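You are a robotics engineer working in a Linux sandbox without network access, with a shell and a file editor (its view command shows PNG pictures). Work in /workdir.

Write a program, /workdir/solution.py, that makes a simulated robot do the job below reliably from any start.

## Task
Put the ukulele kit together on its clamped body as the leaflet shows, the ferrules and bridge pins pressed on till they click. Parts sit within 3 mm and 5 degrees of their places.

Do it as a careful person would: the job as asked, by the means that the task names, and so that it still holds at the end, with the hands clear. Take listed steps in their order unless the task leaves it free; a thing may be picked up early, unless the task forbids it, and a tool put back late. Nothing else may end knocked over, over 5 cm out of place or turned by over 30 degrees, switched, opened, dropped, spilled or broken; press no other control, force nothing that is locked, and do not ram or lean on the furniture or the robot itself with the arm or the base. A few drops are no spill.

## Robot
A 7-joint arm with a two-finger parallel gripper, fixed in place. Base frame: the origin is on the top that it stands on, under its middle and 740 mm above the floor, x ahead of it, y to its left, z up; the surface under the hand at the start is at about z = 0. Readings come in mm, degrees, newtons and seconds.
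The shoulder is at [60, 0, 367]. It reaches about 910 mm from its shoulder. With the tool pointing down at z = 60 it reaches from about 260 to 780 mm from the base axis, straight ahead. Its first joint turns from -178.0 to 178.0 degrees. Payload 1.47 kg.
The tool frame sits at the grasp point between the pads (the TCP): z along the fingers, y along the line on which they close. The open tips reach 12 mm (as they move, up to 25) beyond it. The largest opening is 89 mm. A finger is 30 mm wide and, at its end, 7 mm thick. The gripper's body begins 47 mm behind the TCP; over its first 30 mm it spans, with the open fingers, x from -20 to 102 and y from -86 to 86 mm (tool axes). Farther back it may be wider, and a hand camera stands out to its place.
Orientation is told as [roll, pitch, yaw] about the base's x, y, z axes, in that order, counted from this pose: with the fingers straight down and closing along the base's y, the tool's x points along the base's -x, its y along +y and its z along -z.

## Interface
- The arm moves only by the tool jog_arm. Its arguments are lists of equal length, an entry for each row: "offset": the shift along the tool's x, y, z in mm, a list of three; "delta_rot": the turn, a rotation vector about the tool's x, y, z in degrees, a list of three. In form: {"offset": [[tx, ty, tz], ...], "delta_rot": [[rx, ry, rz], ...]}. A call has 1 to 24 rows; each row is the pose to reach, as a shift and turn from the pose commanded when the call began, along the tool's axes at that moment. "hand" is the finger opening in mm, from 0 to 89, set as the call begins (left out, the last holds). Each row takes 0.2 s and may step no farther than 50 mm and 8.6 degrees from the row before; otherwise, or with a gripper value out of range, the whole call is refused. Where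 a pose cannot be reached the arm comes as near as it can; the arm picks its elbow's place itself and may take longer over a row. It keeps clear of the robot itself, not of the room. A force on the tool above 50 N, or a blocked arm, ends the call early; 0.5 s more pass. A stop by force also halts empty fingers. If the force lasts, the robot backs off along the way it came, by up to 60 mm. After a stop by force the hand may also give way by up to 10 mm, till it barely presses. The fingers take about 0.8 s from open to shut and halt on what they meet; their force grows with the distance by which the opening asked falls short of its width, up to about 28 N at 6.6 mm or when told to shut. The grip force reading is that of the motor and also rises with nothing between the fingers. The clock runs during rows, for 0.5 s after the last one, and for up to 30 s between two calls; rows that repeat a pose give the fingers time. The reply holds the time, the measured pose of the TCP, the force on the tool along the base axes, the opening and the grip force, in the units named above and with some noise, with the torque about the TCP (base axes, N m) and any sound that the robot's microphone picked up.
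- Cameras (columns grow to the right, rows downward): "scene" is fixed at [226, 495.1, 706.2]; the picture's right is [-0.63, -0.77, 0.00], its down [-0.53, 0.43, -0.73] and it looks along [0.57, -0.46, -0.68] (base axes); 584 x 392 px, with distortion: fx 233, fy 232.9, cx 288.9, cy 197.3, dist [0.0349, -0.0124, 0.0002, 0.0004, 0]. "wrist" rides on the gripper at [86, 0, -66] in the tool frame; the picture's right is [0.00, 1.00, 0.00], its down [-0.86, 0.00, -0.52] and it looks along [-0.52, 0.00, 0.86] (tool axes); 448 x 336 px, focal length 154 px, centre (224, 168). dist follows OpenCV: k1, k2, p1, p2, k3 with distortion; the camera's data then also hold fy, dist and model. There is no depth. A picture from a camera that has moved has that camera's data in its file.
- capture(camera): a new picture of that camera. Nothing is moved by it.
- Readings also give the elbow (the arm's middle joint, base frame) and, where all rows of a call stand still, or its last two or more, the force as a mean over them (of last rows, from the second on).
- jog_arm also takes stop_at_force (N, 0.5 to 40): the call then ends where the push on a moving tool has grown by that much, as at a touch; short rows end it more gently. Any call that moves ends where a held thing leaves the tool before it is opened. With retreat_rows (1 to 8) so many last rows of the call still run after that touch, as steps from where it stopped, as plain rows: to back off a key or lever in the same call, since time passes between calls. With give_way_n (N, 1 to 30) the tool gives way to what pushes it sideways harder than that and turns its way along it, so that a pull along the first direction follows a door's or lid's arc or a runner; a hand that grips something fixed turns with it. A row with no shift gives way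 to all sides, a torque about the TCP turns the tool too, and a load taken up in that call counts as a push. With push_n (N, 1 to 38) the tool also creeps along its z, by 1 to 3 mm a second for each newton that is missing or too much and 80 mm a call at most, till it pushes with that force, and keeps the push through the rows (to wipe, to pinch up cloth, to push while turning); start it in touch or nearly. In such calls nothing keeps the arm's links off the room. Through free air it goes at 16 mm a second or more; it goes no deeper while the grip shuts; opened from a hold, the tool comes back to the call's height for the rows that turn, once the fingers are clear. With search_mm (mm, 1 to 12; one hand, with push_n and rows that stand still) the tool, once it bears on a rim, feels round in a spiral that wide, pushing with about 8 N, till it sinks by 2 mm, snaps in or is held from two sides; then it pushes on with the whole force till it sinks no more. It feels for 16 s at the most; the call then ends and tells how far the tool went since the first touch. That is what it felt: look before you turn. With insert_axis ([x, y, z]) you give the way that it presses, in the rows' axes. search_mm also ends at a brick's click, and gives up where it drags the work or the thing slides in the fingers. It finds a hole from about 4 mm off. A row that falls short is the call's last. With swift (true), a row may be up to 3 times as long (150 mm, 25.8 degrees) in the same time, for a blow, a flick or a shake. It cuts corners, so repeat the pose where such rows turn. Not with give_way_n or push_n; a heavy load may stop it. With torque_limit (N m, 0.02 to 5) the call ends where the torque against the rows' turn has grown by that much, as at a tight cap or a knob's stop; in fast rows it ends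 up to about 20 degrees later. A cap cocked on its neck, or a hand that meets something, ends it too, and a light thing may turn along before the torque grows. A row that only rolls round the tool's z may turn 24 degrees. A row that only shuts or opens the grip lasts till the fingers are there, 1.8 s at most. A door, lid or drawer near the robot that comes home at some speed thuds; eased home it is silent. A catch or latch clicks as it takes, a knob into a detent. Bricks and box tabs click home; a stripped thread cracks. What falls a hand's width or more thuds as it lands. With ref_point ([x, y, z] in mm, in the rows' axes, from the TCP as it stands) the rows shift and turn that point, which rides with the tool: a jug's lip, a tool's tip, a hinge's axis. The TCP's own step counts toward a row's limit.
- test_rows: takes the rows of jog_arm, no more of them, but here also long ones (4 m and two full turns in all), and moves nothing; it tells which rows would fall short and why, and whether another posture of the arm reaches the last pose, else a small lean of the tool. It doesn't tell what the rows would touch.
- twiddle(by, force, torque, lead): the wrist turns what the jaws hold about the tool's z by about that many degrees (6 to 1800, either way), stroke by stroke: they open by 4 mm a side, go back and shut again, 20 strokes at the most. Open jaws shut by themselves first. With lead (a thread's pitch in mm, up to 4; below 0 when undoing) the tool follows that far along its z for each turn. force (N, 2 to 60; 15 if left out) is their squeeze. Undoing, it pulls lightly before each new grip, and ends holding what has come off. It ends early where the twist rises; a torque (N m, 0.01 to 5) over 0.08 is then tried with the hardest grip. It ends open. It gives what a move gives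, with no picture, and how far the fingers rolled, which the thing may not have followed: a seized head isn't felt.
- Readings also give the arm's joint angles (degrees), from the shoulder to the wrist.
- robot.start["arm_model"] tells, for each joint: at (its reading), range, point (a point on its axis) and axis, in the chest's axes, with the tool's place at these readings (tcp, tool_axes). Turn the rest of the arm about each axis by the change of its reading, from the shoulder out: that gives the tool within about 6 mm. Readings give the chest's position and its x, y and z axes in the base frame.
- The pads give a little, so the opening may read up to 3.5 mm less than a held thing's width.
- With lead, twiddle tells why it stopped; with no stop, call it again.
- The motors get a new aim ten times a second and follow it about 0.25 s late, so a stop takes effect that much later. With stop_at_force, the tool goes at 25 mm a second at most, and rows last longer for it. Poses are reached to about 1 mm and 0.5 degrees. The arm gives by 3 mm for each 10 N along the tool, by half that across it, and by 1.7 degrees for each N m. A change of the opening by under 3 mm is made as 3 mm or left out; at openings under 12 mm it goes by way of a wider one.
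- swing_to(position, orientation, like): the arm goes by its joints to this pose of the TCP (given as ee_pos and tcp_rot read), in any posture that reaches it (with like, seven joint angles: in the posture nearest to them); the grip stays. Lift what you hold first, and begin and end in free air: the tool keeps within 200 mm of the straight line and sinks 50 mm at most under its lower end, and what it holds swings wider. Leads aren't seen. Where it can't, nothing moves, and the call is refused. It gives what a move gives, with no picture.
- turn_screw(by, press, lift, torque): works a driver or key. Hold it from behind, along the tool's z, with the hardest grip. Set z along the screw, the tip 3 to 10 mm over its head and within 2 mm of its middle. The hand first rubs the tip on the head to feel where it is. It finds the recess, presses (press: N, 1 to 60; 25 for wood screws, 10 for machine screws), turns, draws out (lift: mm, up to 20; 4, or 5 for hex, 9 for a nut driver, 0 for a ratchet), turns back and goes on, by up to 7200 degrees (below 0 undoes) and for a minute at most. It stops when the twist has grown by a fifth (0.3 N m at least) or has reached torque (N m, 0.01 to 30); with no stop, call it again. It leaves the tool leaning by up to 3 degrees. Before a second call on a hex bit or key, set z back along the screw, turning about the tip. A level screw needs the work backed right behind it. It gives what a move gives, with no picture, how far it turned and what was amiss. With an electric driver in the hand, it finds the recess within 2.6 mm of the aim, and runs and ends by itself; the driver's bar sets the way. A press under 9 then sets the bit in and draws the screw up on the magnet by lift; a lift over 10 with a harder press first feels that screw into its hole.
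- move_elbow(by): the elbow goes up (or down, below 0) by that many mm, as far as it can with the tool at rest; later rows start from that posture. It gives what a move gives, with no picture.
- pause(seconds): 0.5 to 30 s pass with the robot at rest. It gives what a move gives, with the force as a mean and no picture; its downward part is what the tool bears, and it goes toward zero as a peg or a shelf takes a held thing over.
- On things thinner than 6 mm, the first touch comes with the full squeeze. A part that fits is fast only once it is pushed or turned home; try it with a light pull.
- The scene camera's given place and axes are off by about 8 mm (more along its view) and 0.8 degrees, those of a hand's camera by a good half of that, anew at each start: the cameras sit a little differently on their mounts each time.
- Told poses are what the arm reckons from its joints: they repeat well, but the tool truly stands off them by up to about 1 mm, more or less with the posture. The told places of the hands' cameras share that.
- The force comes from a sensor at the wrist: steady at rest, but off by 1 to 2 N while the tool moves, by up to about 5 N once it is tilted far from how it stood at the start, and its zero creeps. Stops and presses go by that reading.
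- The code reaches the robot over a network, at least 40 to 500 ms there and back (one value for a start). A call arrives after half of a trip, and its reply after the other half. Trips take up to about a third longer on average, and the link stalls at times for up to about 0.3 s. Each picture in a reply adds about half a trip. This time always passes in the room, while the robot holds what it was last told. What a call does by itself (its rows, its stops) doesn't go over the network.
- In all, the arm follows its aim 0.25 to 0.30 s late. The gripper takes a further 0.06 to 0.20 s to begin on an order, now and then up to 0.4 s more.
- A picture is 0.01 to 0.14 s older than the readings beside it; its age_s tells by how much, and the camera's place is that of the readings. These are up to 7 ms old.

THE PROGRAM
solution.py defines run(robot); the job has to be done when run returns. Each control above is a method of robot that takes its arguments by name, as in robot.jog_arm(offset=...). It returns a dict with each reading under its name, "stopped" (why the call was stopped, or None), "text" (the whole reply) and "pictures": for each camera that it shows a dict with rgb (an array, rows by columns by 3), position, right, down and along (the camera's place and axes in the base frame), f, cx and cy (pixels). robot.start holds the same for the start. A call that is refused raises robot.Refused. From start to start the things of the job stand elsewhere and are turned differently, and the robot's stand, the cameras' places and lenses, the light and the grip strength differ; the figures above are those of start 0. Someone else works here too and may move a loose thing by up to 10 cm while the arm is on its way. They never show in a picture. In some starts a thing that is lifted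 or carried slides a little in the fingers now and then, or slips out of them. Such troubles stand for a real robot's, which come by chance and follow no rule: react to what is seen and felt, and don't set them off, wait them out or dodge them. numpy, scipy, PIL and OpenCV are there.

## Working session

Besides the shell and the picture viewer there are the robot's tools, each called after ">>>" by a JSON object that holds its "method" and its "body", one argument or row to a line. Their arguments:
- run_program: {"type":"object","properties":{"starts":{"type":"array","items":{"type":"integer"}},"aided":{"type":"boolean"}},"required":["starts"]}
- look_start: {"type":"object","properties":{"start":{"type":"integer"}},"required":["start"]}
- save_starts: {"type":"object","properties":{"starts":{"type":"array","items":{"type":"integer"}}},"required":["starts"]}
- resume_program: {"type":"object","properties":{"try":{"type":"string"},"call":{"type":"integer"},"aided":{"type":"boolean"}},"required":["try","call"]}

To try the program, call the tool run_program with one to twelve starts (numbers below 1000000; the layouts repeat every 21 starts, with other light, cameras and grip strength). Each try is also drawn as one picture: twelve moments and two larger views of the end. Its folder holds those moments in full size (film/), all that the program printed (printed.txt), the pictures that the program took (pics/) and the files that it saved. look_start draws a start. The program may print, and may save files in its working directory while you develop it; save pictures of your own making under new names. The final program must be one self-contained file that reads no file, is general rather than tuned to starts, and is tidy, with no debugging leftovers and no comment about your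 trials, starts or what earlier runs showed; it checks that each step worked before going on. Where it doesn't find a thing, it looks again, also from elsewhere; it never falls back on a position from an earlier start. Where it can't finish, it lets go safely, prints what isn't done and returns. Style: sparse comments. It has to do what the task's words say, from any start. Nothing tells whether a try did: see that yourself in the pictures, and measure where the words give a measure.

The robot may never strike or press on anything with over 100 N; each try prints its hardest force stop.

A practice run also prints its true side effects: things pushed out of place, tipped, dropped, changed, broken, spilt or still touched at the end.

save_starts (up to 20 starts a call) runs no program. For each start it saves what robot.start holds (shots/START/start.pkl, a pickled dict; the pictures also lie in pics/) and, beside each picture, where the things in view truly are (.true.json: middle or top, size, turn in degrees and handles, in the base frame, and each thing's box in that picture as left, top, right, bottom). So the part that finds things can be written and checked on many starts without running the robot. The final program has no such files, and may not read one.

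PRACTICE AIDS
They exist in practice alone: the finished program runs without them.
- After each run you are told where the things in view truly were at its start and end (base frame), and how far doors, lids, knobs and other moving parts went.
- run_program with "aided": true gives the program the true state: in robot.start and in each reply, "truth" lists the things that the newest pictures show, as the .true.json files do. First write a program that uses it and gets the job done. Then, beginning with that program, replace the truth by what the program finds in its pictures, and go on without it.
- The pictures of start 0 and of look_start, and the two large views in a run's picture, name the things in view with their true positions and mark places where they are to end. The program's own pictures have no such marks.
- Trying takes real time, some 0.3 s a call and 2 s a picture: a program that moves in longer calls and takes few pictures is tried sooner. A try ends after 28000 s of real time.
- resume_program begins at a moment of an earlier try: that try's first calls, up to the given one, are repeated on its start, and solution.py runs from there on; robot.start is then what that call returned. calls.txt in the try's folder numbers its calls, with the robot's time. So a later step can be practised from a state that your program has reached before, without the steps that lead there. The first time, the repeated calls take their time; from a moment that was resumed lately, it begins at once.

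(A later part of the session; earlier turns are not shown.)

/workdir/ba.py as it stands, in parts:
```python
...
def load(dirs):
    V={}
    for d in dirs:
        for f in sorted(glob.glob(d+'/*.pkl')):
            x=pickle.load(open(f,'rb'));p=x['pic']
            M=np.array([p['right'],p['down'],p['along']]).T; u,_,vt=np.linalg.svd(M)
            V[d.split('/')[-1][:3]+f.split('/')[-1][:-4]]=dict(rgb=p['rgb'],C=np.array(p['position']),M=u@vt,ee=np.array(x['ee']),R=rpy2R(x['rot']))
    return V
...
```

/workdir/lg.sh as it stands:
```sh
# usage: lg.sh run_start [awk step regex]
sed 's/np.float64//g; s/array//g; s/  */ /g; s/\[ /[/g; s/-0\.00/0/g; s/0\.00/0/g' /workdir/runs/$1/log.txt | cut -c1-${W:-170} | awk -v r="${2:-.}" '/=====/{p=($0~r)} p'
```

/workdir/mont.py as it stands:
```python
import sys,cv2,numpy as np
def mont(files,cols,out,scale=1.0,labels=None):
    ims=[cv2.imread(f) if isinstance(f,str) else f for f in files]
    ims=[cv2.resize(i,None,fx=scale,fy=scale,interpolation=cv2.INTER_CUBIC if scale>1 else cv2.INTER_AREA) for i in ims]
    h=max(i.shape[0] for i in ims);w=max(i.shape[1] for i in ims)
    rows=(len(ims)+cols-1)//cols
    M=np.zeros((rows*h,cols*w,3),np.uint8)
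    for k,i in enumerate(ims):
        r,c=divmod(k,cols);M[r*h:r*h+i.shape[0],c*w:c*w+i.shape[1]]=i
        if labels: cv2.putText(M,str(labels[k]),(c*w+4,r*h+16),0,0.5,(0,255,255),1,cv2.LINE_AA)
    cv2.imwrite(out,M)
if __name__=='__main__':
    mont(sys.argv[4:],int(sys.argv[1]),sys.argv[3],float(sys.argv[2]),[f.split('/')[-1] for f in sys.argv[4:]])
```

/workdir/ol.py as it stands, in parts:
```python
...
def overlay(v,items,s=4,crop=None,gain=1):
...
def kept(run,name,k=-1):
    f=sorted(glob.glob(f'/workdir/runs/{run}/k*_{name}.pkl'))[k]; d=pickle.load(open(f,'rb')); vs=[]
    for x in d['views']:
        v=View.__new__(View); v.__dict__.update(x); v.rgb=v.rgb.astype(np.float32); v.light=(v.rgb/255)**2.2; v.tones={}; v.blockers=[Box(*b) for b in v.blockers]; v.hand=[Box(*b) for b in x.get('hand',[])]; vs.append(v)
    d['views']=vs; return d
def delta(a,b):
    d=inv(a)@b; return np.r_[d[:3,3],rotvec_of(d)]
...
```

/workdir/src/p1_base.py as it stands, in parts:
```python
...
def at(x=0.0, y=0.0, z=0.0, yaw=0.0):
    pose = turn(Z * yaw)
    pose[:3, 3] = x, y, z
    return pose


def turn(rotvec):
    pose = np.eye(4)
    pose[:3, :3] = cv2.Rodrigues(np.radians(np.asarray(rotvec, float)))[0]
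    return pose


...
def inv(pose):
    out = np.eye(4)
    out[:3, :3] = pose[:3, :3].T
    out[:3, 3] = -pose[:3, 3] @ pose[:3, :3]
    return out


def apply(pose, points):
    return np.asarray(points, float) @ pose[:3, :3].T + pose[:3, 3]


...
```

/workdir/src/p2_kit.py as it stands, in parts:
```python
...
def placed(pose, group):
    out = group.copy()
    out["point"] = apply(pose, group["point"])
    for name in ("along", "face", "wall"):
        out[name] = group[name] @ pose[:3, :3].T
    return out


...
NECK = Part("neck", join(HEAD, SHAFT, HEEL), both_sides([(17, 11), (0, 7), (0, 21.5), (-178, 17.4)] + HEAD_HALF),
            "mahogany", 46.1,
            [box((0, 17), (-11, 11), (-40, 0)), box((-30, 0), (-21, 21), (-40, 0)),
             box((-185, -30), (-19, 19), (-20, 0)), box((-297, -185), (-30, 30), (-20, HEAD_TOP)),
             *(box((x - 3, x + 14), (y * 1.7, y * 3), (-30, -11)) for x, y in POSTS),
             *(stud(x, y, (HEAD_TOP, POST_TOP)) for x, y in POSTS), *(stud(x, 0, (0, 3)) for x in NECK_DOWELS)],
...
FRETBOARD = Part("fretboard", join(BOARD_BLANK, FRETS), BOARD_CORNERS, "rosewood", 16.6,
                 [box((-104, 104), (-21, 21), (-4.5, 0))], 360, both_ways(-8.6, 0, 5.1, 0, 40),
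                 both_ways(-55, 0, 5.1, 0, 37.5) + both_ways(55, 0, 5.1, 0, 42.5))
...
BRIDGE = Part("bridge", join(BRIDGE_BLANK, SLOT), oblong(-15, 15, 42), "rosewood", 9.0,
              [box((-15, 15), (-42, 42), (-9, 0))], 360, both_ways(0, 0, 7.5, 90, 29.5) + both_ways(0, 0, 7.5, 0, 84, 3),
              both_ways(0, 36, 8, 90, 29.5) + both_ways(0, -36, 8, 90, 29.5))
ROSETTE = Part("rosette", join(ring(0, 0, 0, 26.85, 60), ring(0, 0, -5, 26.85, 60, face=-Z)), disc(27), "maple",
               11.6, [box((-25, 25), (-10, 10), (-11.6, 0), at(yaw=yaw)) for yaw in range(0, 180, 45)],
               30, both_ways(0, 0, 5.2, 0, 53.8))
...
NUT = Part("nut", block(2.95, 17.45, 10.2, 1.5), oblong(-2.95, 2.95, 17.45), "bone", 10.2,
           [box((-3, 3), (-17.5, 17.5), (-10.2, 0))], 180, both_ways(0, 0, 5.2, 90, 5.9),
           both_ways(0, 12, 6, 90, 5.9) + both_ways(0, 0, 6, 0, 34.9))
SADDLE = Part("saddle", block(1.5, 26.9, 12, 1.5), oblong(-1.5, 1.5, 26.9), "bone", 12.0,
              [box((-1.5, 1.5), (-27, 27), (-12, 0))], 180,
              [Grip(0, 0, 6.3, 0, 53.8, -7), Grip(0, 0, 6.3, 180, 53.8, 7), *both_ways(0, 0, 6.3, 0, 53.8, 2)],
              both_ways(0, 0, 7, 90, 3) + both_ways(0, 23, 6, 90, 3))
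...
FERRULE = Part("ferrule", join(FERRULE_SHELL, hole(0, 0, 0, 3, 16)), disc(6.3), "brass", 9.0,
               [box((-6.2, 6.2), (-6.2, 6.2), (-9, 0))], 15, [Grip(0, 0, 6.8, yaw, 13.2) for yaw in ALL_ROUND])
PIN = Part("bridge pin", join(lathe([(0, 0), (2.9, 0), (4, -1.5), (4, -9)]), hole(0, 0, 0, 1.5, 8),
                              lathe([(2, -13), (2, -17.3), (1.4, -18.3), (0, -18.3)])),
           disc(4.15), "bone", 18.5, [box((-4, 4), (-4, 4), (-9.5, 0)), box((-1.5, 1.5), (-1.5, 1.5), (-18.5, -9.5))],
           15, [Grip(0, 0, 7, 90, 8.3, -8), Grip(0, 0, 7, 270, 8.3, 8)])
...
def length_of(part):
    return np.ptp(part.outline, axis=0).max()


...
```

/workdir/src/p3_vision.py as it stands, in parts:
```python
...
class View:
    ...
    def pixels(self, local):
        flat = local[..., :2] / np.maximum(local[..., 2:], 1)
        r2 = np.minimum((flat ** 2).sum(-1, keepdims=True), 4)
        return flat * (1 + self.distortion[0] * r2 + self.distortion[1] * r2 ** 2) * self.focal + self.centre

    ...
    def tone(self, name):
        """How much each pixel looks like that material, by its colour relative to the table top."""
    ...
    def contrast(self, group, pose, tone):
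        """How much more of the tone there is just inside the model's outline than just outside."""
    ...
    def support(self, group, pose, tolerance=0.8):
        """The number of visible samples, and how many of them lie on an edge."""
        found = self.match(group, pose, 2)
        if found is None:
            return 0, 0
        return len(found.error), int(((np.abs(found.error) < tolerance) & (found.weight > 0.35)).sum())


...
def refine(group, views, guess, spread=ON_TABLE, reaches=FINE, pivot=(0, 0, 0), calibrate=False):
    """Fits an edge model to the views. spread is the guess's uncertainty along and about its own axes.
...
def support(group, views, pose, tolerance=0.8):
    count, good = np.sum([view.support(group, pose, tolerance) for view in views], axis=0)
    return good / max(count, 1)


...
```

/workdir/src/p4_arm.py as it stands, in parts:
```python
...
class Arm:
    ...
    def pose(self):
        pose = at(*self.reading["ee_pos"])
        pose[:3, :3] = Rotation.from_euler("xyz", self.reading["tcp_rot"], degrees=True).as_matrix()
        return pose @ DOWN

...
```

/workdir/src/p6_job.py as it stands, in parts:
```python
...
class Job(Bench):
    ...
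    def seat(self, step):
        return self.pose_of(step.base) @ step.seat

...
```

```bash
cd /workdir && for s in 73 86; do W=190 sh lg.sh 032_start$s '= check' | head; done; W=170 sh lg.sh 032_start86 '= saddle' | grep -v "^ push\|straighten\|^down" | tail -n +35; grep -h "in place" runs/032*/log.txt | grep saddle | awk '{printf "%s %s %s %s %s | ", $4,$5,$6,$7,$8} END {print ""}'
```

```text
===== check 1192.0
in place nut 0.98 128 [0.10 -1.15 0.02 0 0.01 -0.20] 0
in place rosette 0.92 120 [-0.69 -0.14 0.08 -0.01 0.01 0] -0.18
 straighten 0 [-36.00 -30 -40 169.00 13.00 46.00 59.00] [-41.00 -27.00 -34.00 169.00 18.00 47.00 56.00]
in place saddle 0.93 92 [2.20 0.79 -0.49 0 0 0.03] 0
===== check 1473.2
 straighten 0 [24.00 4.00 38.00 152.00 -29.00 15.00 49.00] [70 3.00 -7.00 153.00 -19.00 13.00 42.00]
in place nut 0.8 128 [0.43 -1.04 0.02 0 0 -0.34] 0
 straighten 0 [59.00 -23.00 -50 166.00 17.00 40 59.00] [54.00 -21.00 -43.00 166.00 23.00 41.00 55.00]
in place rosette 0.95 120 [-0.61 0.06 0.02 0 0 0] -0.07
 straighten 0 [25.00 -35.00 -45.00 172.00 5.00 46.00 64.00] [12.00 -29.00 -28.00 172.00 20 48.00 54.00]
in place saddle 0.97 92 [2.42 0.81 -0.55 0 0 0.08] 0
TROUBLE the fingers did not get hold of the saddle
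 !! short ((4.573838650411708), (0.4123105133080098)) [58.5, 19.1, -11.7, 148.5, -34.9, 59.2, 166.6] [0.90 6.20 0.10]
 !! short ((5.2038447325030734), (0.5056229334377748)) [58.6, 15.6, -12.0, 149.7, -35.2, 61.6, 165.9] [-0.40 3.90 -0.70]
in place saddle 0.97 91 [3.70 0.93 -0.69 -0.01 0 0.14] 0
sightings [280.48 45.16 0] [[358.0, -19.0, 13.0], [220.0, 165.0, 70.0], [244.0, 211.0, 70.0], [204.0, 135.0, 35.0], [356.0, 133.0, 35.0]]
make out [210.48 119.16 34.60] 0 None []
make out [350.48 121.16 34.60] 0 None []
sightings [280.48 45.16 0] [[206.0, 125.0, 35.0], [304.0, 47.0, 79.0], [256.0, 47.0, 79.0], [268.0, -157.0, 17.0], [256.0, -147.0, 4.0]]
make out [304.48 47.16 78.84] 0 None []
make out [278.67 44.25 78.84] 0.72 (False, False, ([278.67, 44.25, 77.85]), -90) []
choose 7.41 (-3, 0, 2.9, 0, 53.8, 15, -8, (52,)) 180 [9.00 221.00 100 261.00 0 52.00] True 
source 0.77 0.37 130 [-2.19 -2.20 0 0 0 -0.20] [280.85 42.04 77.85]
at [0.29 0.13 0.25 -0.23 0 0.10] [-0.60 2.30 1.20]
floor 0.22 [-0.40 2.40 2.10]
 !! short ((5.325410782277794), (0.8084592396836126)) [-2.3, 14.4, -25.7, 158.4, 60.7, 62.0, -174.9] [3.50 8.20 19.40]
closed 0.0 22.2 [3.20 8.30 19.40]
TROUBLE the fingers did not get hold of the saddle
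 !! short ((8.900561780022693), (1.085630182438949)) [-2.3, 14.0, -25.5, 158.4, 60.7, 62.3, -174.7] [-0.80 3.50 3.00]
 !! short ((9.689685237405795), (0.9935951942248701)) [-2.2, 10.1, -26.8, 159.8, 57.1, 61.8, -171.1] [-0.90 2.40 1.00]
in place saddle 0.98 94 [-0.73 0.23 0.10 0.01 0 0.05] 0
press 6 0.0 -0.05
in place saddle 0.94 34 [-1.06 0.19 -0.01 0 0 -0.58] 0
1.0 34 [-0.01 -0.09 0.00 | 0.93 92 [ 1.42 -0.61 | 1.0 32 [ 0.72 0.12 | 0.93 92 [ 2.20 0.79 | 0.78 98 [ 3.11 -0.28 | 1.0 33 [-0.32 0.15 -0.01 | 0.96 92 [ 1.24 -0.43 | 1.0 33 [ 0.55 0.07 | 0.95 91 [ 2.16 -0.08 | 0.98 66 [-0.33 0.04 0.00 | 1.0 92 [ 0.13 -0.15 | 1.0 64 [ 0.01 -0.01 | 0.99 92 [ 1.54 -0.63 | 1.0 33 [-0.58 -0.01 -0.00 | 0.96 92 [ 1.65 -0.19 | 1.0 33 [-0.40 0.11 -0.01 | 0.94 93 [ 1.18 1.04 | 0.96 70 [ 0.24 -0.01 | 1.0 92 [ 0.38 -0.14 | 0.94 34 [ 0.47 0.36 | 0.97 92 [ 2.42 0.81 | 0.97 91 [ 3.70 0.93 | 0.98 94 [-0.73 0.23 0.10 | 0.94 34 [-1.06 0.19 -0.01 | 1.0 36 [-0.94 0.04 -0.00 | 1.0 92 [ 1.44 0.49 | 
```

```bash
cd /workdir && cat > t2.py <<'E'
from ol import *
ims=[]
for s in (73,86,78):
    d=kept(f'032_start{s}','saddle_done',1)
    vs=d['views']; seat=d['seat']
    fit=refine(SADDLE.edges,vs,seat,(1,1,.3,.1,.1,.5))
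    base=seat@inv(at(-7.47,0,6.5))
    fb=refine(BRIDGE.edges,vs,base,(1.5,1.5,.7,.1,.1,.3))
    print(s,delta(seat,fit.pose),fit.share,delta(base,fb.pose),fb.share,[apply(inv(seat),v.pose[:3,3]).round() for v in vs])
    for v in vs:
        ims.append(overlay(v,[(SADDLE.edges,fit.pose),(BRIDGE.edges,fb.pose)],6,(100,100)))
mont(ims,3,'v/a.png')
E
python3 t2.py
```

```text
73 [ 2.2   0.79 -0.49  0.    0.    0.03] 0.9347826086956522 [ 0.51  0.26  0.06  0.    0.   -0.01] 0.6980392156862745 [array([ 15.,   4., 167.]), array([123., -11., 114.])]
86 [ 2.42  0.81 -0.55  0.    0.    0.08] 0.967391304347826 [0.68 0.47 0.02 0.   0.   0.02] 0.6284584980237155 [array([ 13.,   8., 167.]), array([122.,  22., 114.])]
78 [ 2.16 -0.08 -0.58 -0.    0.   -0.34] 0.945054945054945 [ 0.26  0.24  0.01 -0.    0.    0.17] 0.4268774703557312 [array([ 15.,   4., 167.]), array([123., -10., 114.])]
```

View /workdir/v/a.png

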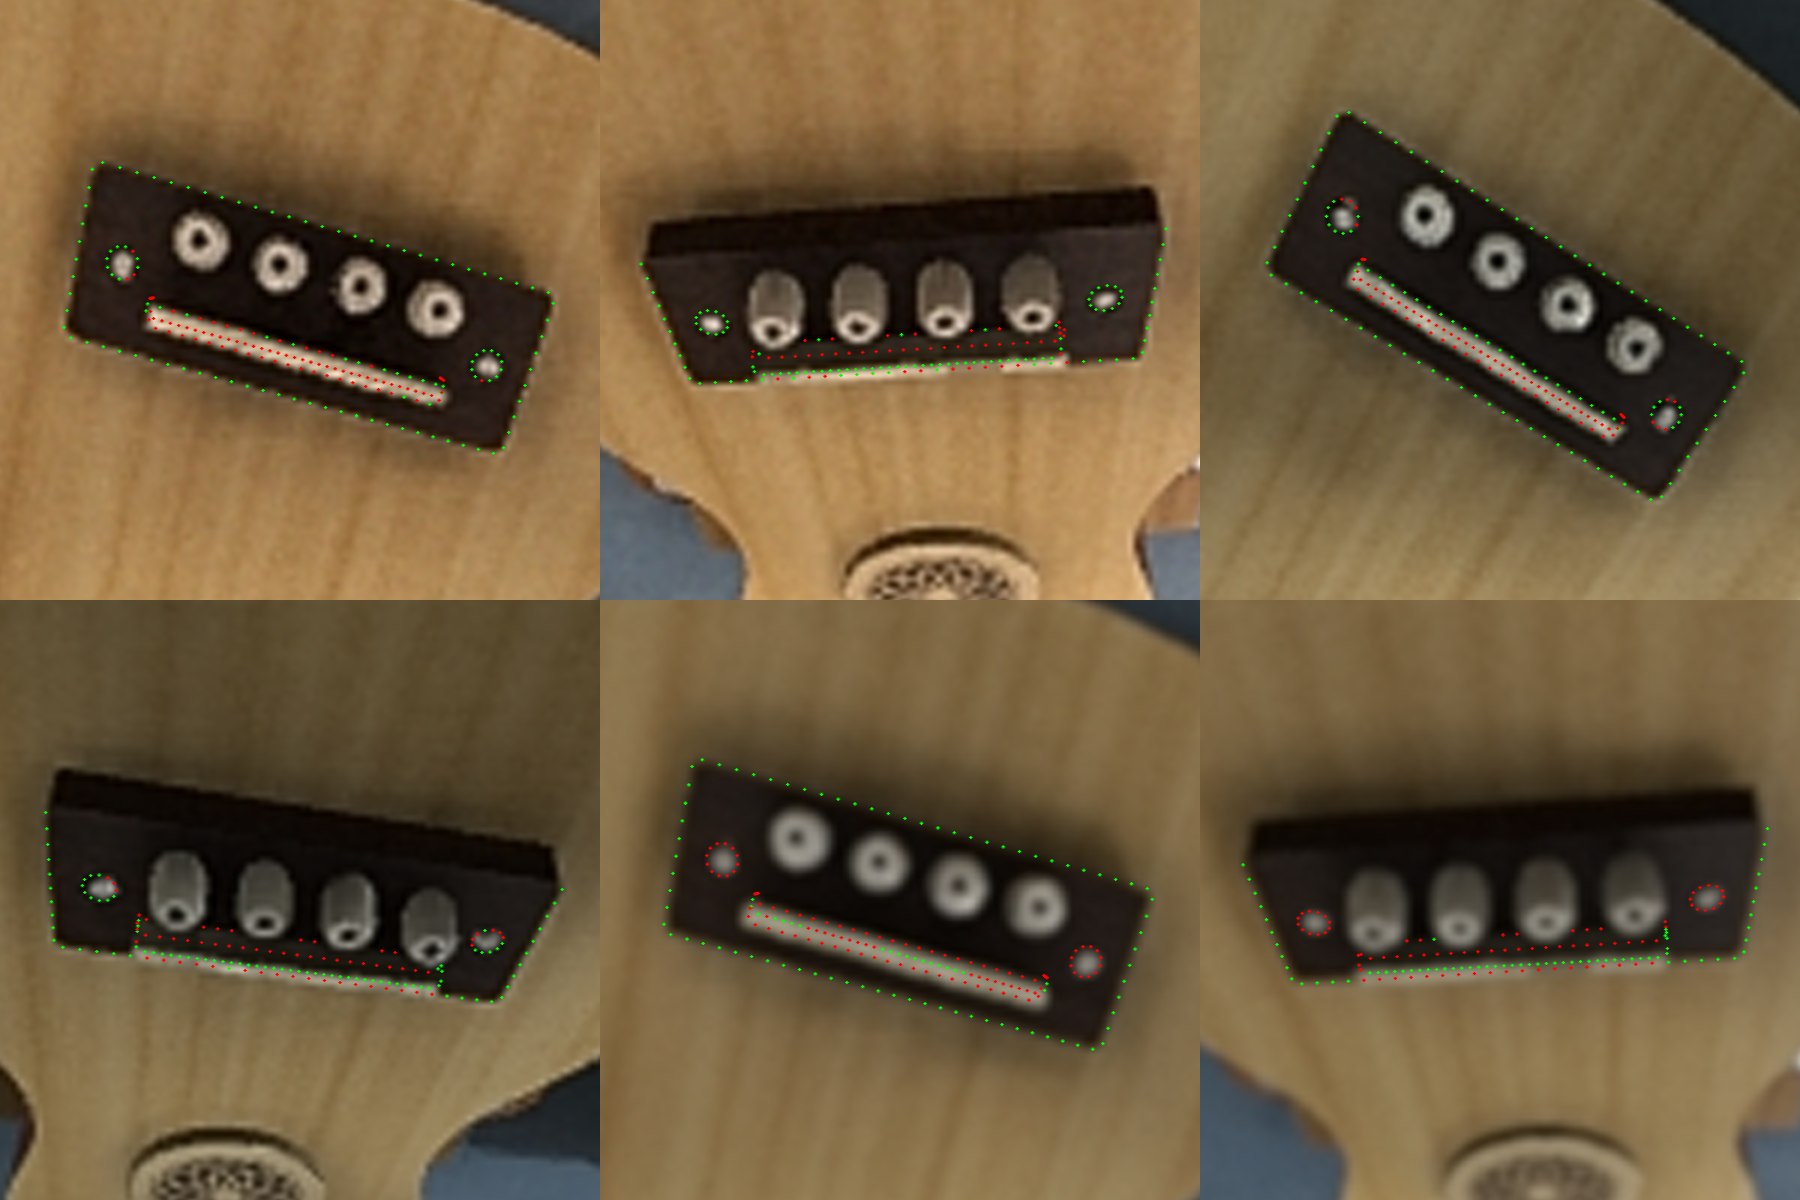

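```bash
cd /workdir && ls runs/032_start73 | grep -i saddle | tr '\n' ' '; cat > t2.py <<'E'
from ol import *
ims=[]
for k in (2,3,4,5,6,7):
    d=kept(f'032_start73','saddle_hand',k)
    v=d['views'][0]; v.blockers=v.hand
    ims.append(overlay(v,[(SADDLE.edges,v.tool@d['before'])],3,(124,120,200,150)))
    print(d['before'][:3,3], d['pinch'])
mont(ims,3,'v/a.png')
E
python3 t2.py
```

```text
k065_saddle_src.pkl k066_saddle_hand.pkl k067_saddle_hand.pkl k068_saddle_sock.pkl k069_saddle_done.pkl k072_saddle_done.pkl k073_widesaddle.pkl k074_smallsaddle.pkl k075_smallsaddle.pkl k076_smallsaddle.pkl k077_smallsaddle.pkl k078_smallsaddle.pkl k079_smallsaddle.pkl k080_smallsaddle.pkl k081_widesaddle.pkl k082_widesaddle.pkl k083_smallsaddle.pkl k084_smallsaddle.pkl k085_saddle_src.pkl k086_widesaddle.pkl k087_smallsaddle.pkl k088_saddle_src.pkl k089_fold1saddle.pkl k090_saddle_src.pkl k091_widesaddle.pkl k092_smallsaddle.pkl k093_saddle_src.pkl k094_fold1saddle.pkl k095_saddle_src.pkl k096_widesaddle.pkl k097_smallsaddle.pkl k098_saddle_src.pkl k099_saddle_hand.pkl k100_saddle_hand.pkl k101_saddle_sock.pkl k102_saddle_hand.pkl k103_saddle_hand.pkl k104_saddle_hand.pkl k105_saddle_hand.pkl k106_saddle_hand.pkl k107_saddle_done.pkl k108_widesaddle.pkl k109_smallsaddle.pkl k110_smallsaddle.pkl k111_widesaddle.pkl k112_widesaddle.pkl k113_widesaddle.pkl k114_smallsaddle.pkl k115_smallsaddle.pkl k116_smallsaddle.pkl k117_smallsaddle.pkl k118_saddle_src.pkl k119_widesaddle.pkl k120_smallsaddle.pkl k121_smallsaddle.pkl k122_smallsaddle.pkl k123_widesaddle.pkl k124_smallsaddle.pkl k125_smallsaddle.pkl k126_smallsaddle.pkl k127_smallsaddle.pkl k128_smallsaddle.pkl k129_smallsaddle.pkl k130_smallsaddle.pkl k131_widesaddle.pkl k132_widesaddle.pkl k133_smallsaddle.pkl k134_smallsaddle.pkl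 k135_smallsaddle.pkl k136_saddle_src.pkl [-6.84  0.   16.18] [-6.82 -0.01 19.33]
[-6.94 -0.06 16.07] [-6.82 -0.01 19.33]
[-0.72  0.12 16.04] [-6.82 -0.01 19.33]
[ 2.76  0.4  19.75] [-6.82 -0.01 19.33]
[ 6.1   0.2  23.34] [-6.82 -0.01 19.33]
[ 6.19  0.24 23.36] [-6.82 -0.01 19.33]
```

View /workdir/v/a.png

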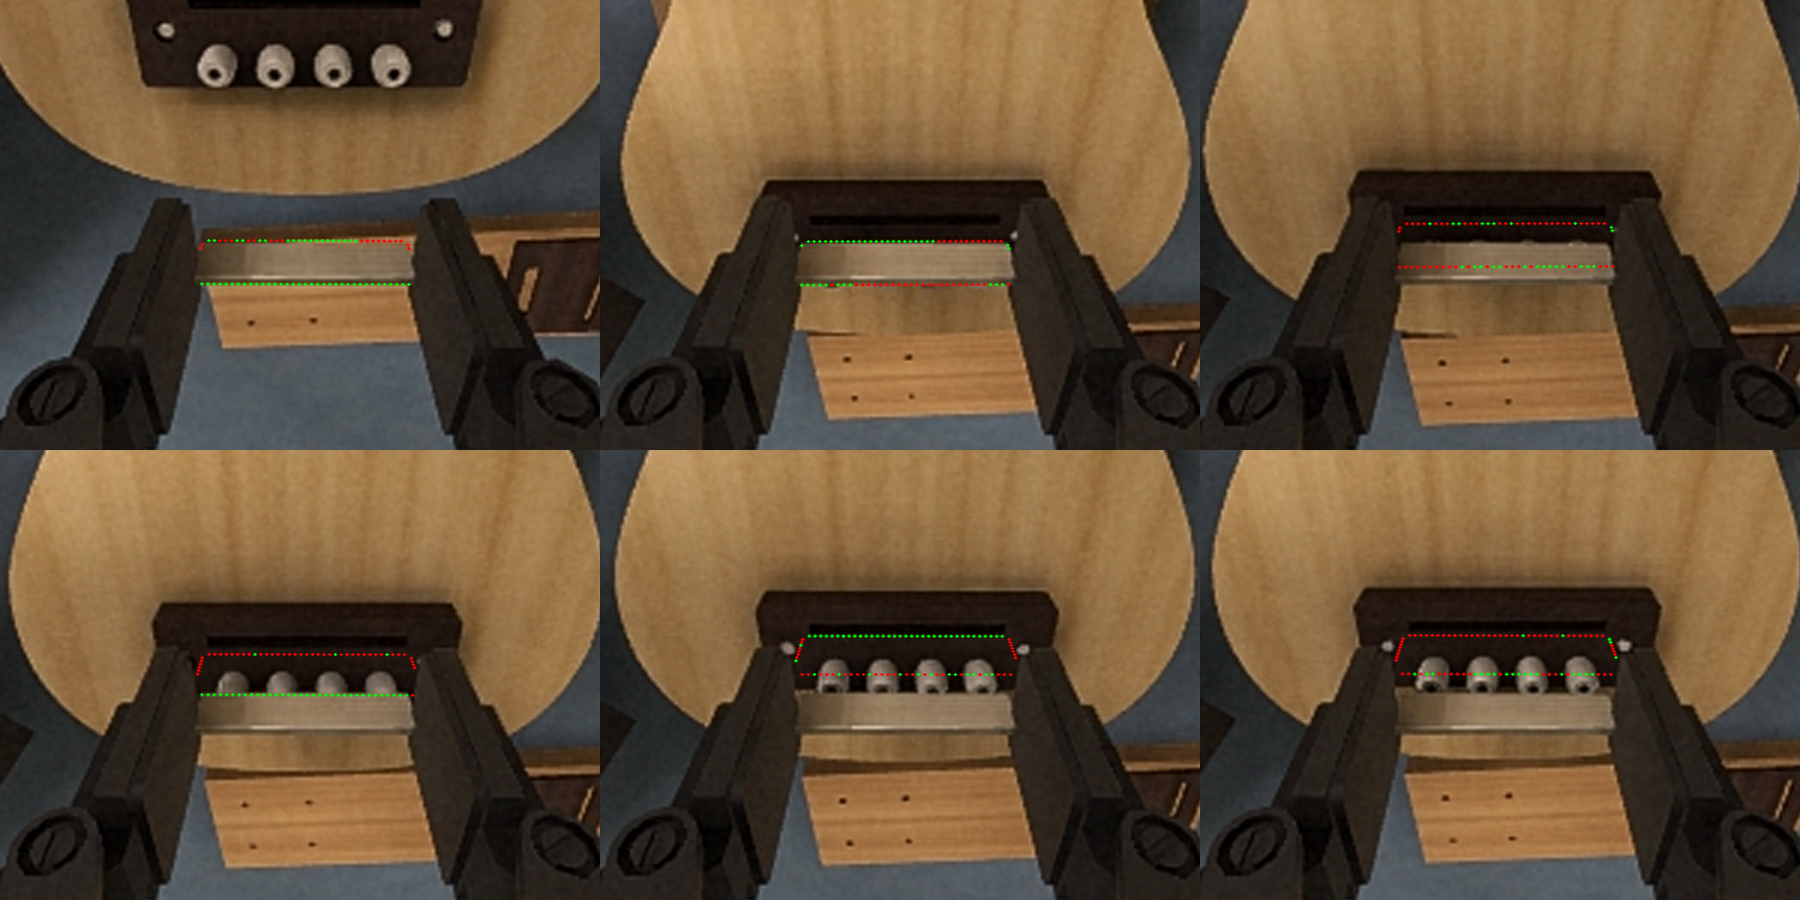

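```bash
cd /workdir && cat > t13.py <<'E'
from ol import *
import sys,os
parts={'saddle':SADDLE,'nut':NUT,'bridgepin':PIN,'ferrule':FERRULE,'bridge':BRIDGE,'rosette':ROSETTE,'fretboard':FRETBOARD,'neck':NECK}
def job(a):
    run,nm,k=a; part=parts[nm]
    d=kept(run,nm+'_hand',k); view=d['views'][0]; held=d['before']; pinch=d['pinch']
    mount=inv(view.tool)@view.pose
    sight=pinch-mount[:3,3]; frame=at(*pinch)@turn(Y*np.degrees(np.arctan2(sight[0],sight[2])))
    length=length_of(part)
    group,start,view.blockers=placed(inv(frame)@held,part.edges),view.tool@frame,view.hand
    spread=((0.8,0.3,0.02,0.3,0.7,0.3) if length<60 else (0.5,0.5,0.5,0.6,0.7,0.6) if length<150 else (0.6,0.5,0.6,0.7,1.5,0.7))
    fit=first=refine(group,[view],start,spread)
    if fit.share<0.8:
        slides=itertools.product(np.arange(-5,5.1,1 if length<150 else 1.25),(0,) if length<60 else np.arange(-5,5.1,2.5),np.arange(-10,10.1,2 if length>150 else 5) if length>60 else (0,))
        guesses=[(np.linalg.norm([x,z,s/4]),start@at(x,0,z)@turn(Y*s)) for x,z,s in slides]
        guesses.sort(key=lambda g:g[0]/100-support(group,[view],g[1],1.1))
        for _,g in guesses[:3]:
            o=refine(group,[view],g,spread)
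            if o.share>max(fit.share+(0.2 if length<30 else 0.08),0.6): fit=o
    dd=delta(start,fit.pose)
    if fit is not first or abs(dd[0])>1.3:
        c=lambda p:view.contrast(group,p,part.tone)
        return f"{run} {nm} {k} {'alt' if fit is not first else 'loc'} sh {first.share:.2f}->{fit.share:.2f} contrast {c(start):.2f} {c(first.pose):.2f} {c(fit.pose):.2f} d {dd[[0,2,4]]}"
if __name__=='__main__':
    from multiprocessing import Pool
    jobs=[]
    for r in sys.argv[2:]:
        for f in sorted(glob.glob(f'runs/{r}_*')):
            for nm in sys.argv[1].split(','):
                jobs+=[(f[5:],nm,k) for k in range(len(glob.glob(f+f'/k*_{nm}_hand.pkl')))]
    print(len(jobs))
    with Pool(2) as p:
        for o in p.imap(job,jobs,8):
            if o: print(o)
E
export OMP_NUM_THREADS=1 OPENBLAS_NUM_THREADS=1; time python3 t13.py saddle,nut,bridgepin,ferrule,bridge,rosette 028 029 032 2>&1 | sed 's/_start/_/'
```

```text
815
028_51 rosette 8 loc sh 0.90->0.90 contrast 0.18 0.12 0.12 d [-1.45 -0.   -1.46]
028_59 saddle 1 loc sh 0.77->0.77 contrast 0.43 0.20 0.20 d [ 1.33  0.   -2.17]
028_65 bridgepin 7 alt sh 0.67->0.88 contrast 0.59 0.61 0.62 d [-0.65 -0.    0.39]
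028_66 nut 0 alt sh 0.62->1.00 contrast 0.33 0.41 0.36 d [-0.45  0.    0.25]
029_67 saddle 1 alt sh 0.51->0.78 contrast 0.65 0.58 0.61 d [ 0.58 -0.    1.91]
029_70 bridge 0 loc sh 0.93->0.93 contrast 0.34 0.34 0.34 d [-1.87  1.23  0.14]
032_73 saddle 3 alt sh 0.09->0.69 contrast 0.73 0.77 -0.05 d [ 4.67 -0.   -0.54]
032_73 saddle 4 alt sh 0.66->0.85 contrast -0.08 0.01 -0.26 d [ 4.99  0.   -0.89]
032_73 saddle 5 alt sh 0.62->0.71 contrast -0.07 -0.13 -0.16 d [ 4.85  0.   -0.4 ]
032_73 saddle 7 alt sh 0.54->0.74 contrast -0.04 -0.07 -0.19 d [ 3.72 -0.   -0.13]
032_73 saddle 8 alt sh 0.58->0.68 contrast -0.12 -0.13 -0.20 d [ 3.   -0.    1.01]
032_75 ferrule 2 loc sh 0.82->0.82 contrast 0.19 1.00 1.00 d [-2.22 -0.    0.05]
032_75 ferrule 6 loc sh 1.00->1.00 contrast 0.34 0.40 0.40 d [-2.09 -0.   -0.06]
032_84 saddle 1 loc sh 0.78->0.78 contrast 0.73 0.28 0.28 d [ 1.82  0.   -2.29]
032_85 saddle 1 alt sh 0.49->0.95 contrast 0.63 0.57 0.02 d [ 2.15  0.   -2.52]
032_85 saddle 2 loc sh 0.99->0.99 contrast 0.09 0.64 0.64 d [-1.75  0.   -1.22]
032_85 ferrule 3 alt sh 0.43->0.71 contrast 0.98 0.96 0.97 d [-0.11  0.   -0.09]
032_88 saddle 1 alt sh 0.71->0.80 contrast 0.50 0.42 0.34 d [ 1.37  0.   -1.01]
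real	0m9.688s
user	0m17.096s
sys	0m0.973s
```

```bash
cd /workdir && cat > t2.py <<'E'
from ol import *
ims=[]
for r,k in (('032_start84',1),('032_start85',1),('028_start59',1),('032_start88',1),('032_start73',3),('029_start67',1)):
    d=kept(r,'saddle_hand',k)
    v=d['views'][0]; v.blockers=v.hand
    a=overlay(v,[(SADDLE.edges,v.tool@d['before'])],9,(174,185,100,45))
    b=overlay(v,[],9,(174,185,100,45))
    ims+= [a,b]
mont(ims,2,'v/a.png',0.8)
E
python3 t2.py
```

```text
(no output)
```

View /workdir/v/a.png

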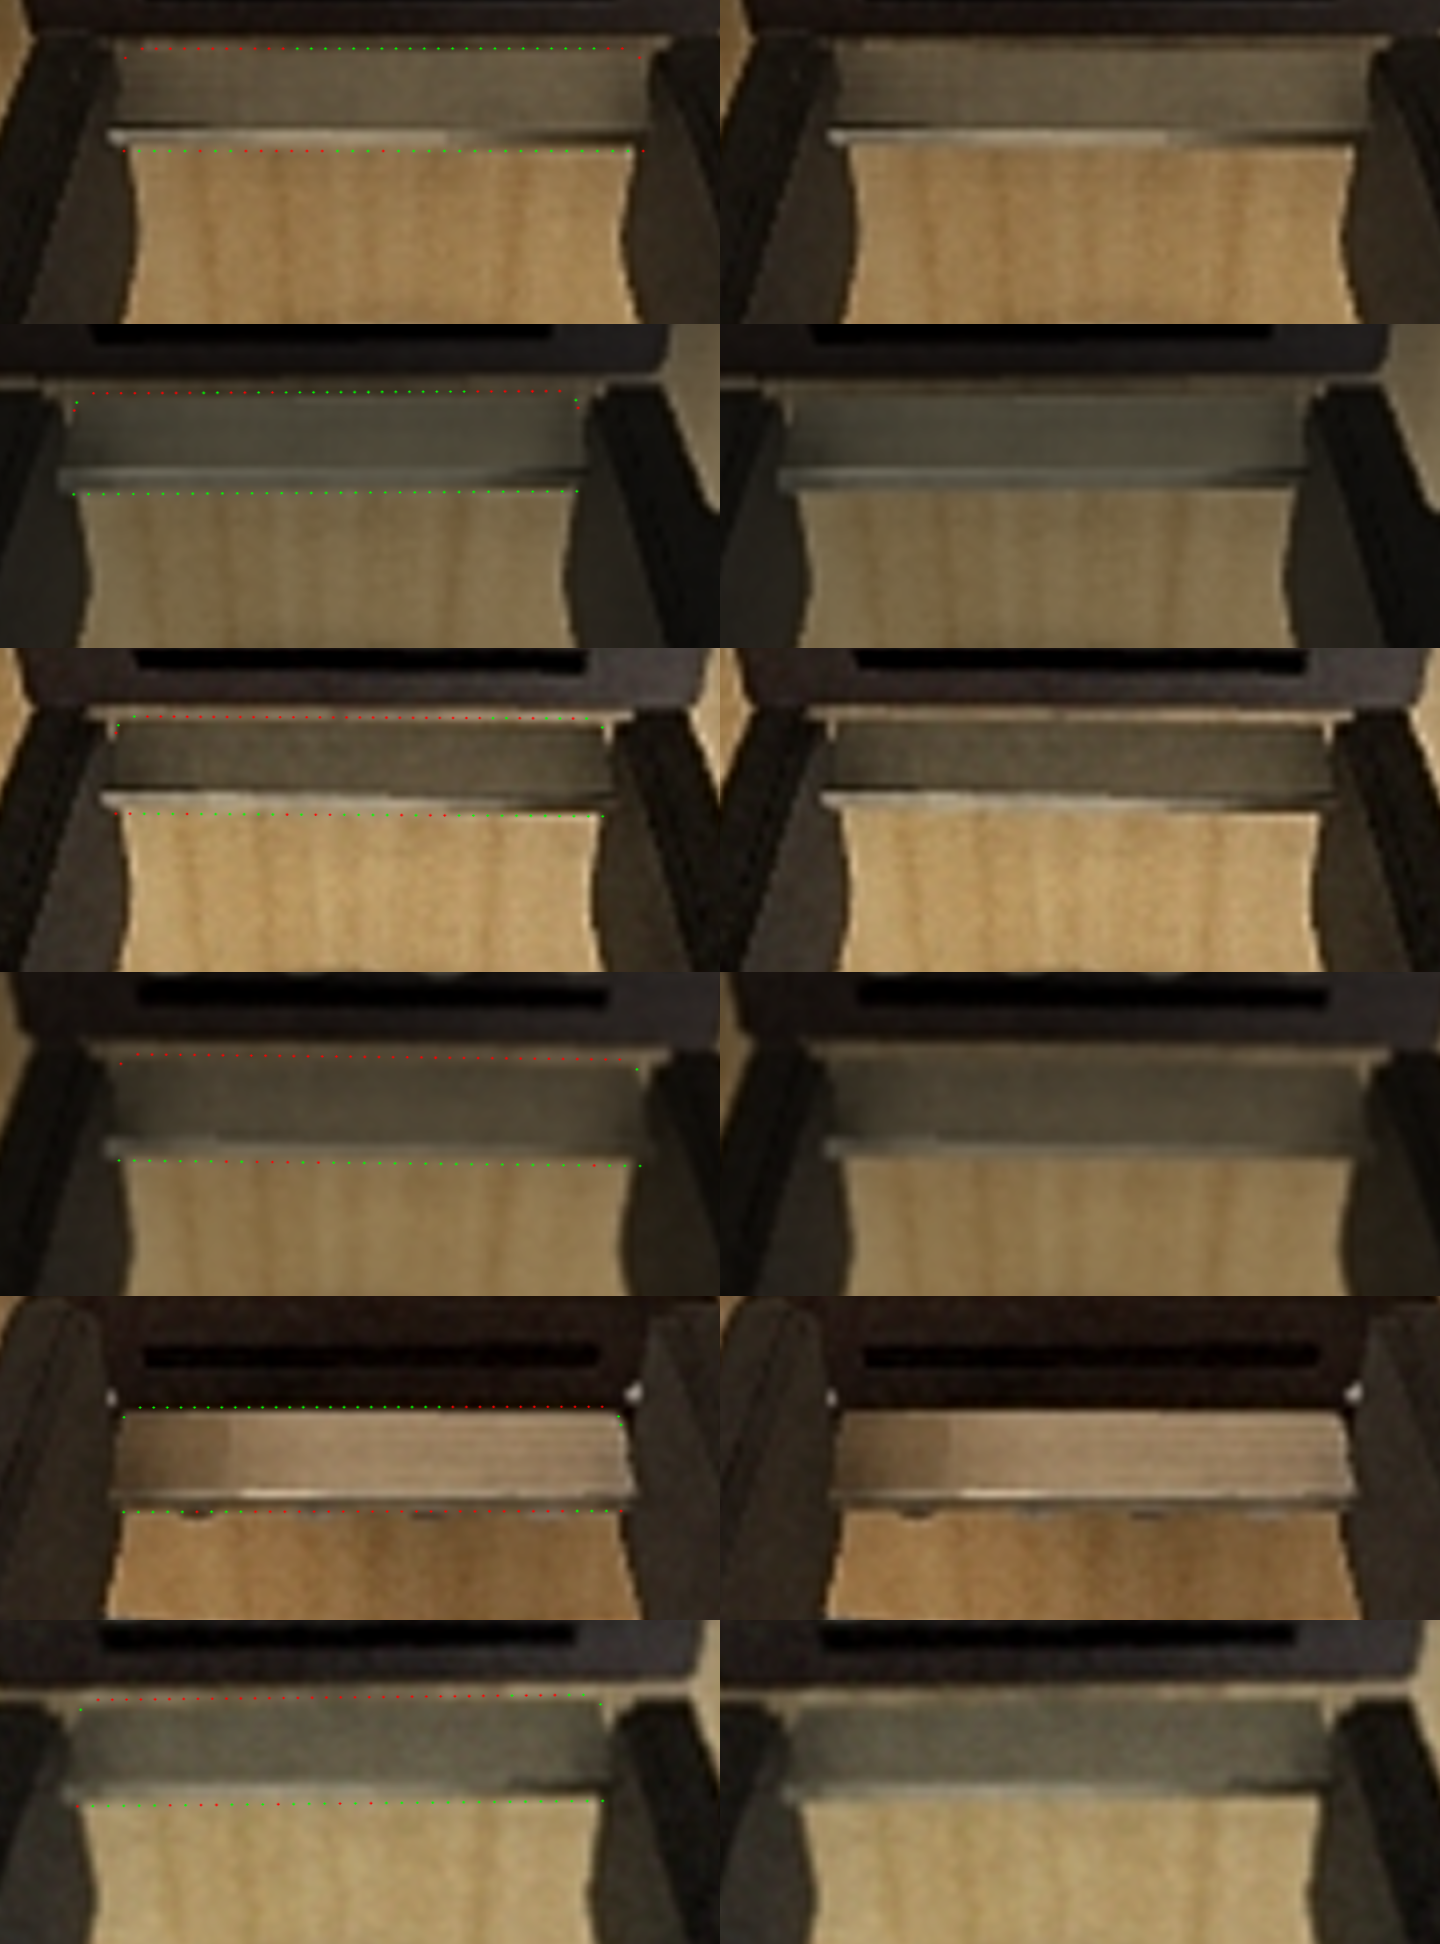

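```bash
cd /workdir && ls shots | tr '\n' ' '; ls shots/0 shots/0/pics; cat > t2.py <<'E'
from ol import *
import json
for s in range(20):
    T={}
    for f in glob.glob(f'shots/{s}/**/*.true.json',recursive=True):
        j=json.load(open(f)); j=j.get('things',j) if isinstance(j,dict) else j
        for t in j: T[t['name']]=t
    if s==0: print(T.keys(), T.get('leaflet'))
E
python3 t2.py; grep -h "calibrated" runs/032_start87/log.txt
```

```text
0 1 10 11 12 13 14 15 16 17 18 19 2 3 4 5 6 7 8 9 shots/0:
pics
start.pkl

shots/0/pics:
000_scene.json
000_scene.png
000_scene.true.json
000_wrist.json
000_wrist.png
000_wrist.true.json
dict_keys(['ukulele neck', 'fretboard', 'bridge', 'carved rosette', 'bone nut', 'bone saddle', 'parts holder', 'mug']) None
calibrated 1.0 [ 0.65  1.58 -4.15 -0.01 -0.03  0.03] [279.39  48.04  65.65] -89.98
```

```bash
cd /workdir && W=220 sh lg.sh 032_start87 '= ferrule 4' | grep -v "^ push\|straighten\|^down" | head -60; ls runs/032_start87 | grep -i "wide\|small" | tr '\n' ' '
```

```text
===== ferrule 4 476.2
choose 0.0 (0, 0, 6.8, 180, 13.2, 0, 0, None) 195 [-40 418.00 40 210 0 0] [59.00 398.00 86.00 211.00 0 0] 
source 1.0 0.75 379 [0.05 0.02 -0.03 0 0 -0.03] [371.45 -243.75 12.63]
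item 0.74 86 0.77 [-0.02 0.09 -0.01 0 0 0]
at [0.18 0.02 0.35 0.30 0.30 0.13] [-0.10 0.20 -0.50]
closed 13.1 27.9 [-0.10 0.40 -0.20]
 !! 505.9 ['heard: thud'] stopped in row 15: the held thing left the tool; the commanded pose is 0.0 [345.3, 164.5, 121.0]
TROUBLE it slipped out of the fingers
sightings [345.25 164.18 0] [[299.0, 56.0, 70.0], [271.0, 66.0, 70.0], [341.0, 32.0, 35.0], [329.0, 114.0, 13.0], [347.0, 52.0, 13.0]]
make out [273.24 64.16 69.65] 0.25 (False, False, ([273.24, 64.16, 78.15]), -67) []
make out [294.32 37.57 69.65] 0.19 (False, False, ([294.32, 37.57, 78.14]), 83) []
make out [263.39 43.81 69.65] 0.3 (False, False, ([263.39, 43.81, 78.15]), 13) []
make out [267.90 60.74 69.65] 0.19 (False, False, ([267.90, 60.74, 78.15]), 127) []
make out [279.25 64.18 69.65] 0 None []
make out [335.25 20.18 34.65] 0 None []
make out [333.25 106.18 12.95] 0 None []
make out [334.21 47.43 12.95] 0.36 (False, True, ([334.21, 47.43, 17.95]), 10) []
make out [343.25 66.18 12.95] 0 None []
make out [345.25 74.18 12.95] 0 None []
sightings [345.25 164.18 0] [[289.0, 64.0, 70.0], [265.0, 42.0, 70.0], [355.0, -12.0, 13.0], [253.0, 380.0, 63.0], [335.0, 16.0, 35.0]]
make out [265.31 39.40 69.65] 0.26 (False, False, ([265.31, 39.40, 78.15]), 34) []
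make out [261.24 50.23 69.65] 0.27 (False, False, ([261.24, 50.23, 78.15]), -9) []
make out [361.25 -21.82 12.95] 0 None []
make out [347.25 0.18 12.95] 0 None []
make out [353.25 -17.82 69.65] 0 None []
make out [336.64 25.23 34.65] 0.26 (False, False, ([336.64, 25.23, 43.15]), 125) []
sightings [379.42 -269.55 0] [[315.0, -116.0, 13.0], [329.0, -114.0, 13.0], [347.0, -102.0, 13.0]]
make out [335.42 -115.55 12.95] 0 None []
make out [349.42 -105.55 12.95] 0 None []
make out [328.86 -113.27 12.95] 0.26 (True, False, ([328.86, -113.27, 17.95]), 6) []
make out [343.42 -103.55 69.65] 0 None []
make out [347.42 -105.55 12.95] 0 None []
make out [360 -84.74 12.95] 0.18 (True, False, ([360, -84.74, 17.95]), -3) []
make out [355.42 -91.55 69.65] 0 None []
sightings [379.42 -269.55 0] [[329.0, -112.0, 13.0], [359.0, -92.0, 13.0], [365.0, -80.0, 13.0], [367.0, -70.0, 13.0]]
make out [363.42 -83.55 12.95] 0 None []
make out [367.42 -71.55 12.95] 0 None []
make out [357.42 -93.55 12.95] 0 None []
sightings [229.34 168.02 0.65] [[279.0, 66.0, 70.0], [269.0, 40.0, 70.0], [291.0, 64.0, 70.0], [291.0, 38.0, 70.0], [203.0, -12.0, 13.0]]
make out [270.43 32.98 69.65] 0.29 (False, False, ([270.43, 32.98, 78.15]), 52) []
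make out [287.34 32.02 69.65] 0 None []
make out [291.69 59.03 69.65] 0.17 (False, False, ([291.69, 59.03, 78.14]), -39) []
sightings [409.39 48.09 0.65] [[297.0, 54.0, 70.0], [285.0, 66.0, 70.0], [265.0, 54.0, 70.0], [275.0, 66.0, 70.0], [271.0, 40.0, 70.0]]
make out [271.57 64.44 69.65] 0.22 (False, False, ([271.57, 64.44, 78.15]), -67) []
make out [287.91 63.33 69.65] 0.33 (False, False, ([287.91, 63.33, 78.15]), -122) []
make out [294.52 41.08 69.65] 0.15 (True, False, ([294.52, 41.08, 74.66]), -1) []
sightings [249.24 448.03 0.65] []
sightings [109.42 -32.02 0.65] [[261.0, 48.0, 70.0], [279.0, 56.0, 70.0], [289.0, 50.0, 70.0], [195.0, 42.0, 13.0], [279.0, 30.0, 70.0]]
make out [295.73 42.09 69.65] 0.3 (False, False, ([295.73, 42.09, 78.15]), 148) []
make out [277.51 29.47 69.65] 0.24 (False, False, ([277.51, 29.47, 78.15]), 81) []
make out [264.09 51.00 69.65] 0.27 (False, False, ([264.09, 51.00, 78.15]), -20) []
sightings [69.28 327.96 0.65] [[253.0, 382.0, 63.0], [287.0, 384.0, 63.0]]
sightings [319.49 -221.94 0.65] [[201.0, 16.0, 35.0], [209.0, 6.0, 35.0]]
sightings [189.18 608.01 0.65] []
sightings [159.54 -372.00 0.65] []
TROUBLE the ferrule 4 was not found
sightings [345.25 164.18 0] [[351.0, 46.0, 13.0], [275.0, 40.0, 70.0], [275.0, 62.0, 70.0], [347.0, 76.0, 13.0], [347.0, 62.0, 13.0]]
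make out [344.62 38.46 34.65] 0.39 (False, False, ([344.62, 38.46, 43.15]), -65) []
make out [336.94 23.84 34.65] 0.31 (False, False, ([336.94, 23.84, 43.15]), -164) []
make out [281.45 29.68 69.65] 0.24 (False, False, ([281.45, 29.68, 78.15]), 96) []
k025_wideferrule4.pkl k026_smallferrule.pkl k027_smallferrule.pkl k028_smallferrule.pkl k029_smallferrule.pkl k030_smallferrule.pkl k031_smallferrule.pkl k032_smallferrule.pkl k033_smallferrule.pkl k034_smallferrule.pkl k035_smallferrule.pkl k036_wideferrule4.pkl k037_smallferrule.pkl k038_smallferrule.pkl k039_smallferrule.pkl k040_smallferrule.pkl k041_smallferrule.pkl k042_smallferrule.pkl k043_wideferrule4.pkl k044_smallferrule.pkl k045_smallferrule.pkl k046_smallferrule.pkl k047_smallferrule.pkl k048_smallferrule.pkl k049_smallferrule.pkl k050_smallferrule.pkl k051_wideferrule4.pkl k052_smallferrule.pkl k053_smallferrule.pkl k054_smallferrule.pkl k055_wideferrule4.pkl k056_smallferrule.pkl k057_smallferrule.pkl k058_smallferrule.pkl k059_wideferrule4.pkl k060_smallferrule.pkl k061_smallferrule.pkl k062_smallferrule.pkl k063_wideferrule4.pkl k064_wideferrule4.pkl k065_smallferrule.pkl k066_smallferrule.pkl k067_smallferrule.pkl k068_wideferrule4.pkl k069_wideferrule4.pkl k070_wideferrule4.pkl k071_wideferrule4.pkl k072_wideferrule4.pkl k073_smallferrule.pkl k074_smallferrule.pkl k075_smallferrule.pkl k076_smallferrule.pkl k077_smallferrule.pkl k078_smallferrule.pkl k079_smallferrule.pkl k080_smallferrule.pkl k081_smallferrule.pkl k082_wideferrule4.pkl k083_smallferrule.pkl k084_smallferrule.pkl k085_smallferrule.pkl k086_wideferrule4.pkl k087_wideferrule4.pkl k088_wideferrule4.pkl k089_smallferrule.pkl k090_wideferrule4.pkl k091_wideferrule4.pkl k092_wideferrule4.pkl k093_smallferrule.pkl k094_smallferrule.pkl k095_smallferrule.pkl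 k096_wideferrule4.pkl k097_wideferrule4.pkl k098_smallferrule.pkl k099_smallferrule.pkl k100_smallferrule.pkl k101_wideferrule4.pkl k102_wideferrule4.pkl 
```

```bash
cd /workdir && cat > t2.py <<'E'
from ol import *
ims=[]
for k in (0,5):
    d=kept('032_start87','wideferrule4',k)
    for v in d['views']:
        im=overlay(v,[],2)
        p=v.pixels(apply(inv(v.pose),np.array([[491,73,6.]])))[0]
        cv2.circle(im,(int(p[0]*2),int(p[1]*2)),22,(0,255,0),1)
        ims.append(im)
        if k==0: ims.append(cv2.cvtColor(cv2.resize((v.tone('brass')*255).astype(np.uint8),None,fx=2,fy=2),cv2.COLOR_GRAY2BGR))
mont(ims,2,'v/a.png',0.85)
E
python3 t2.py; grep -ho "leaflet middle[^;]*" -r runs/*/calls.txt | head -3; ls runs/032_start87 | grep -v "^k"
```

```text
calls.txt
film
film.png
log.txt
pics
printed.txt
solution.py
```

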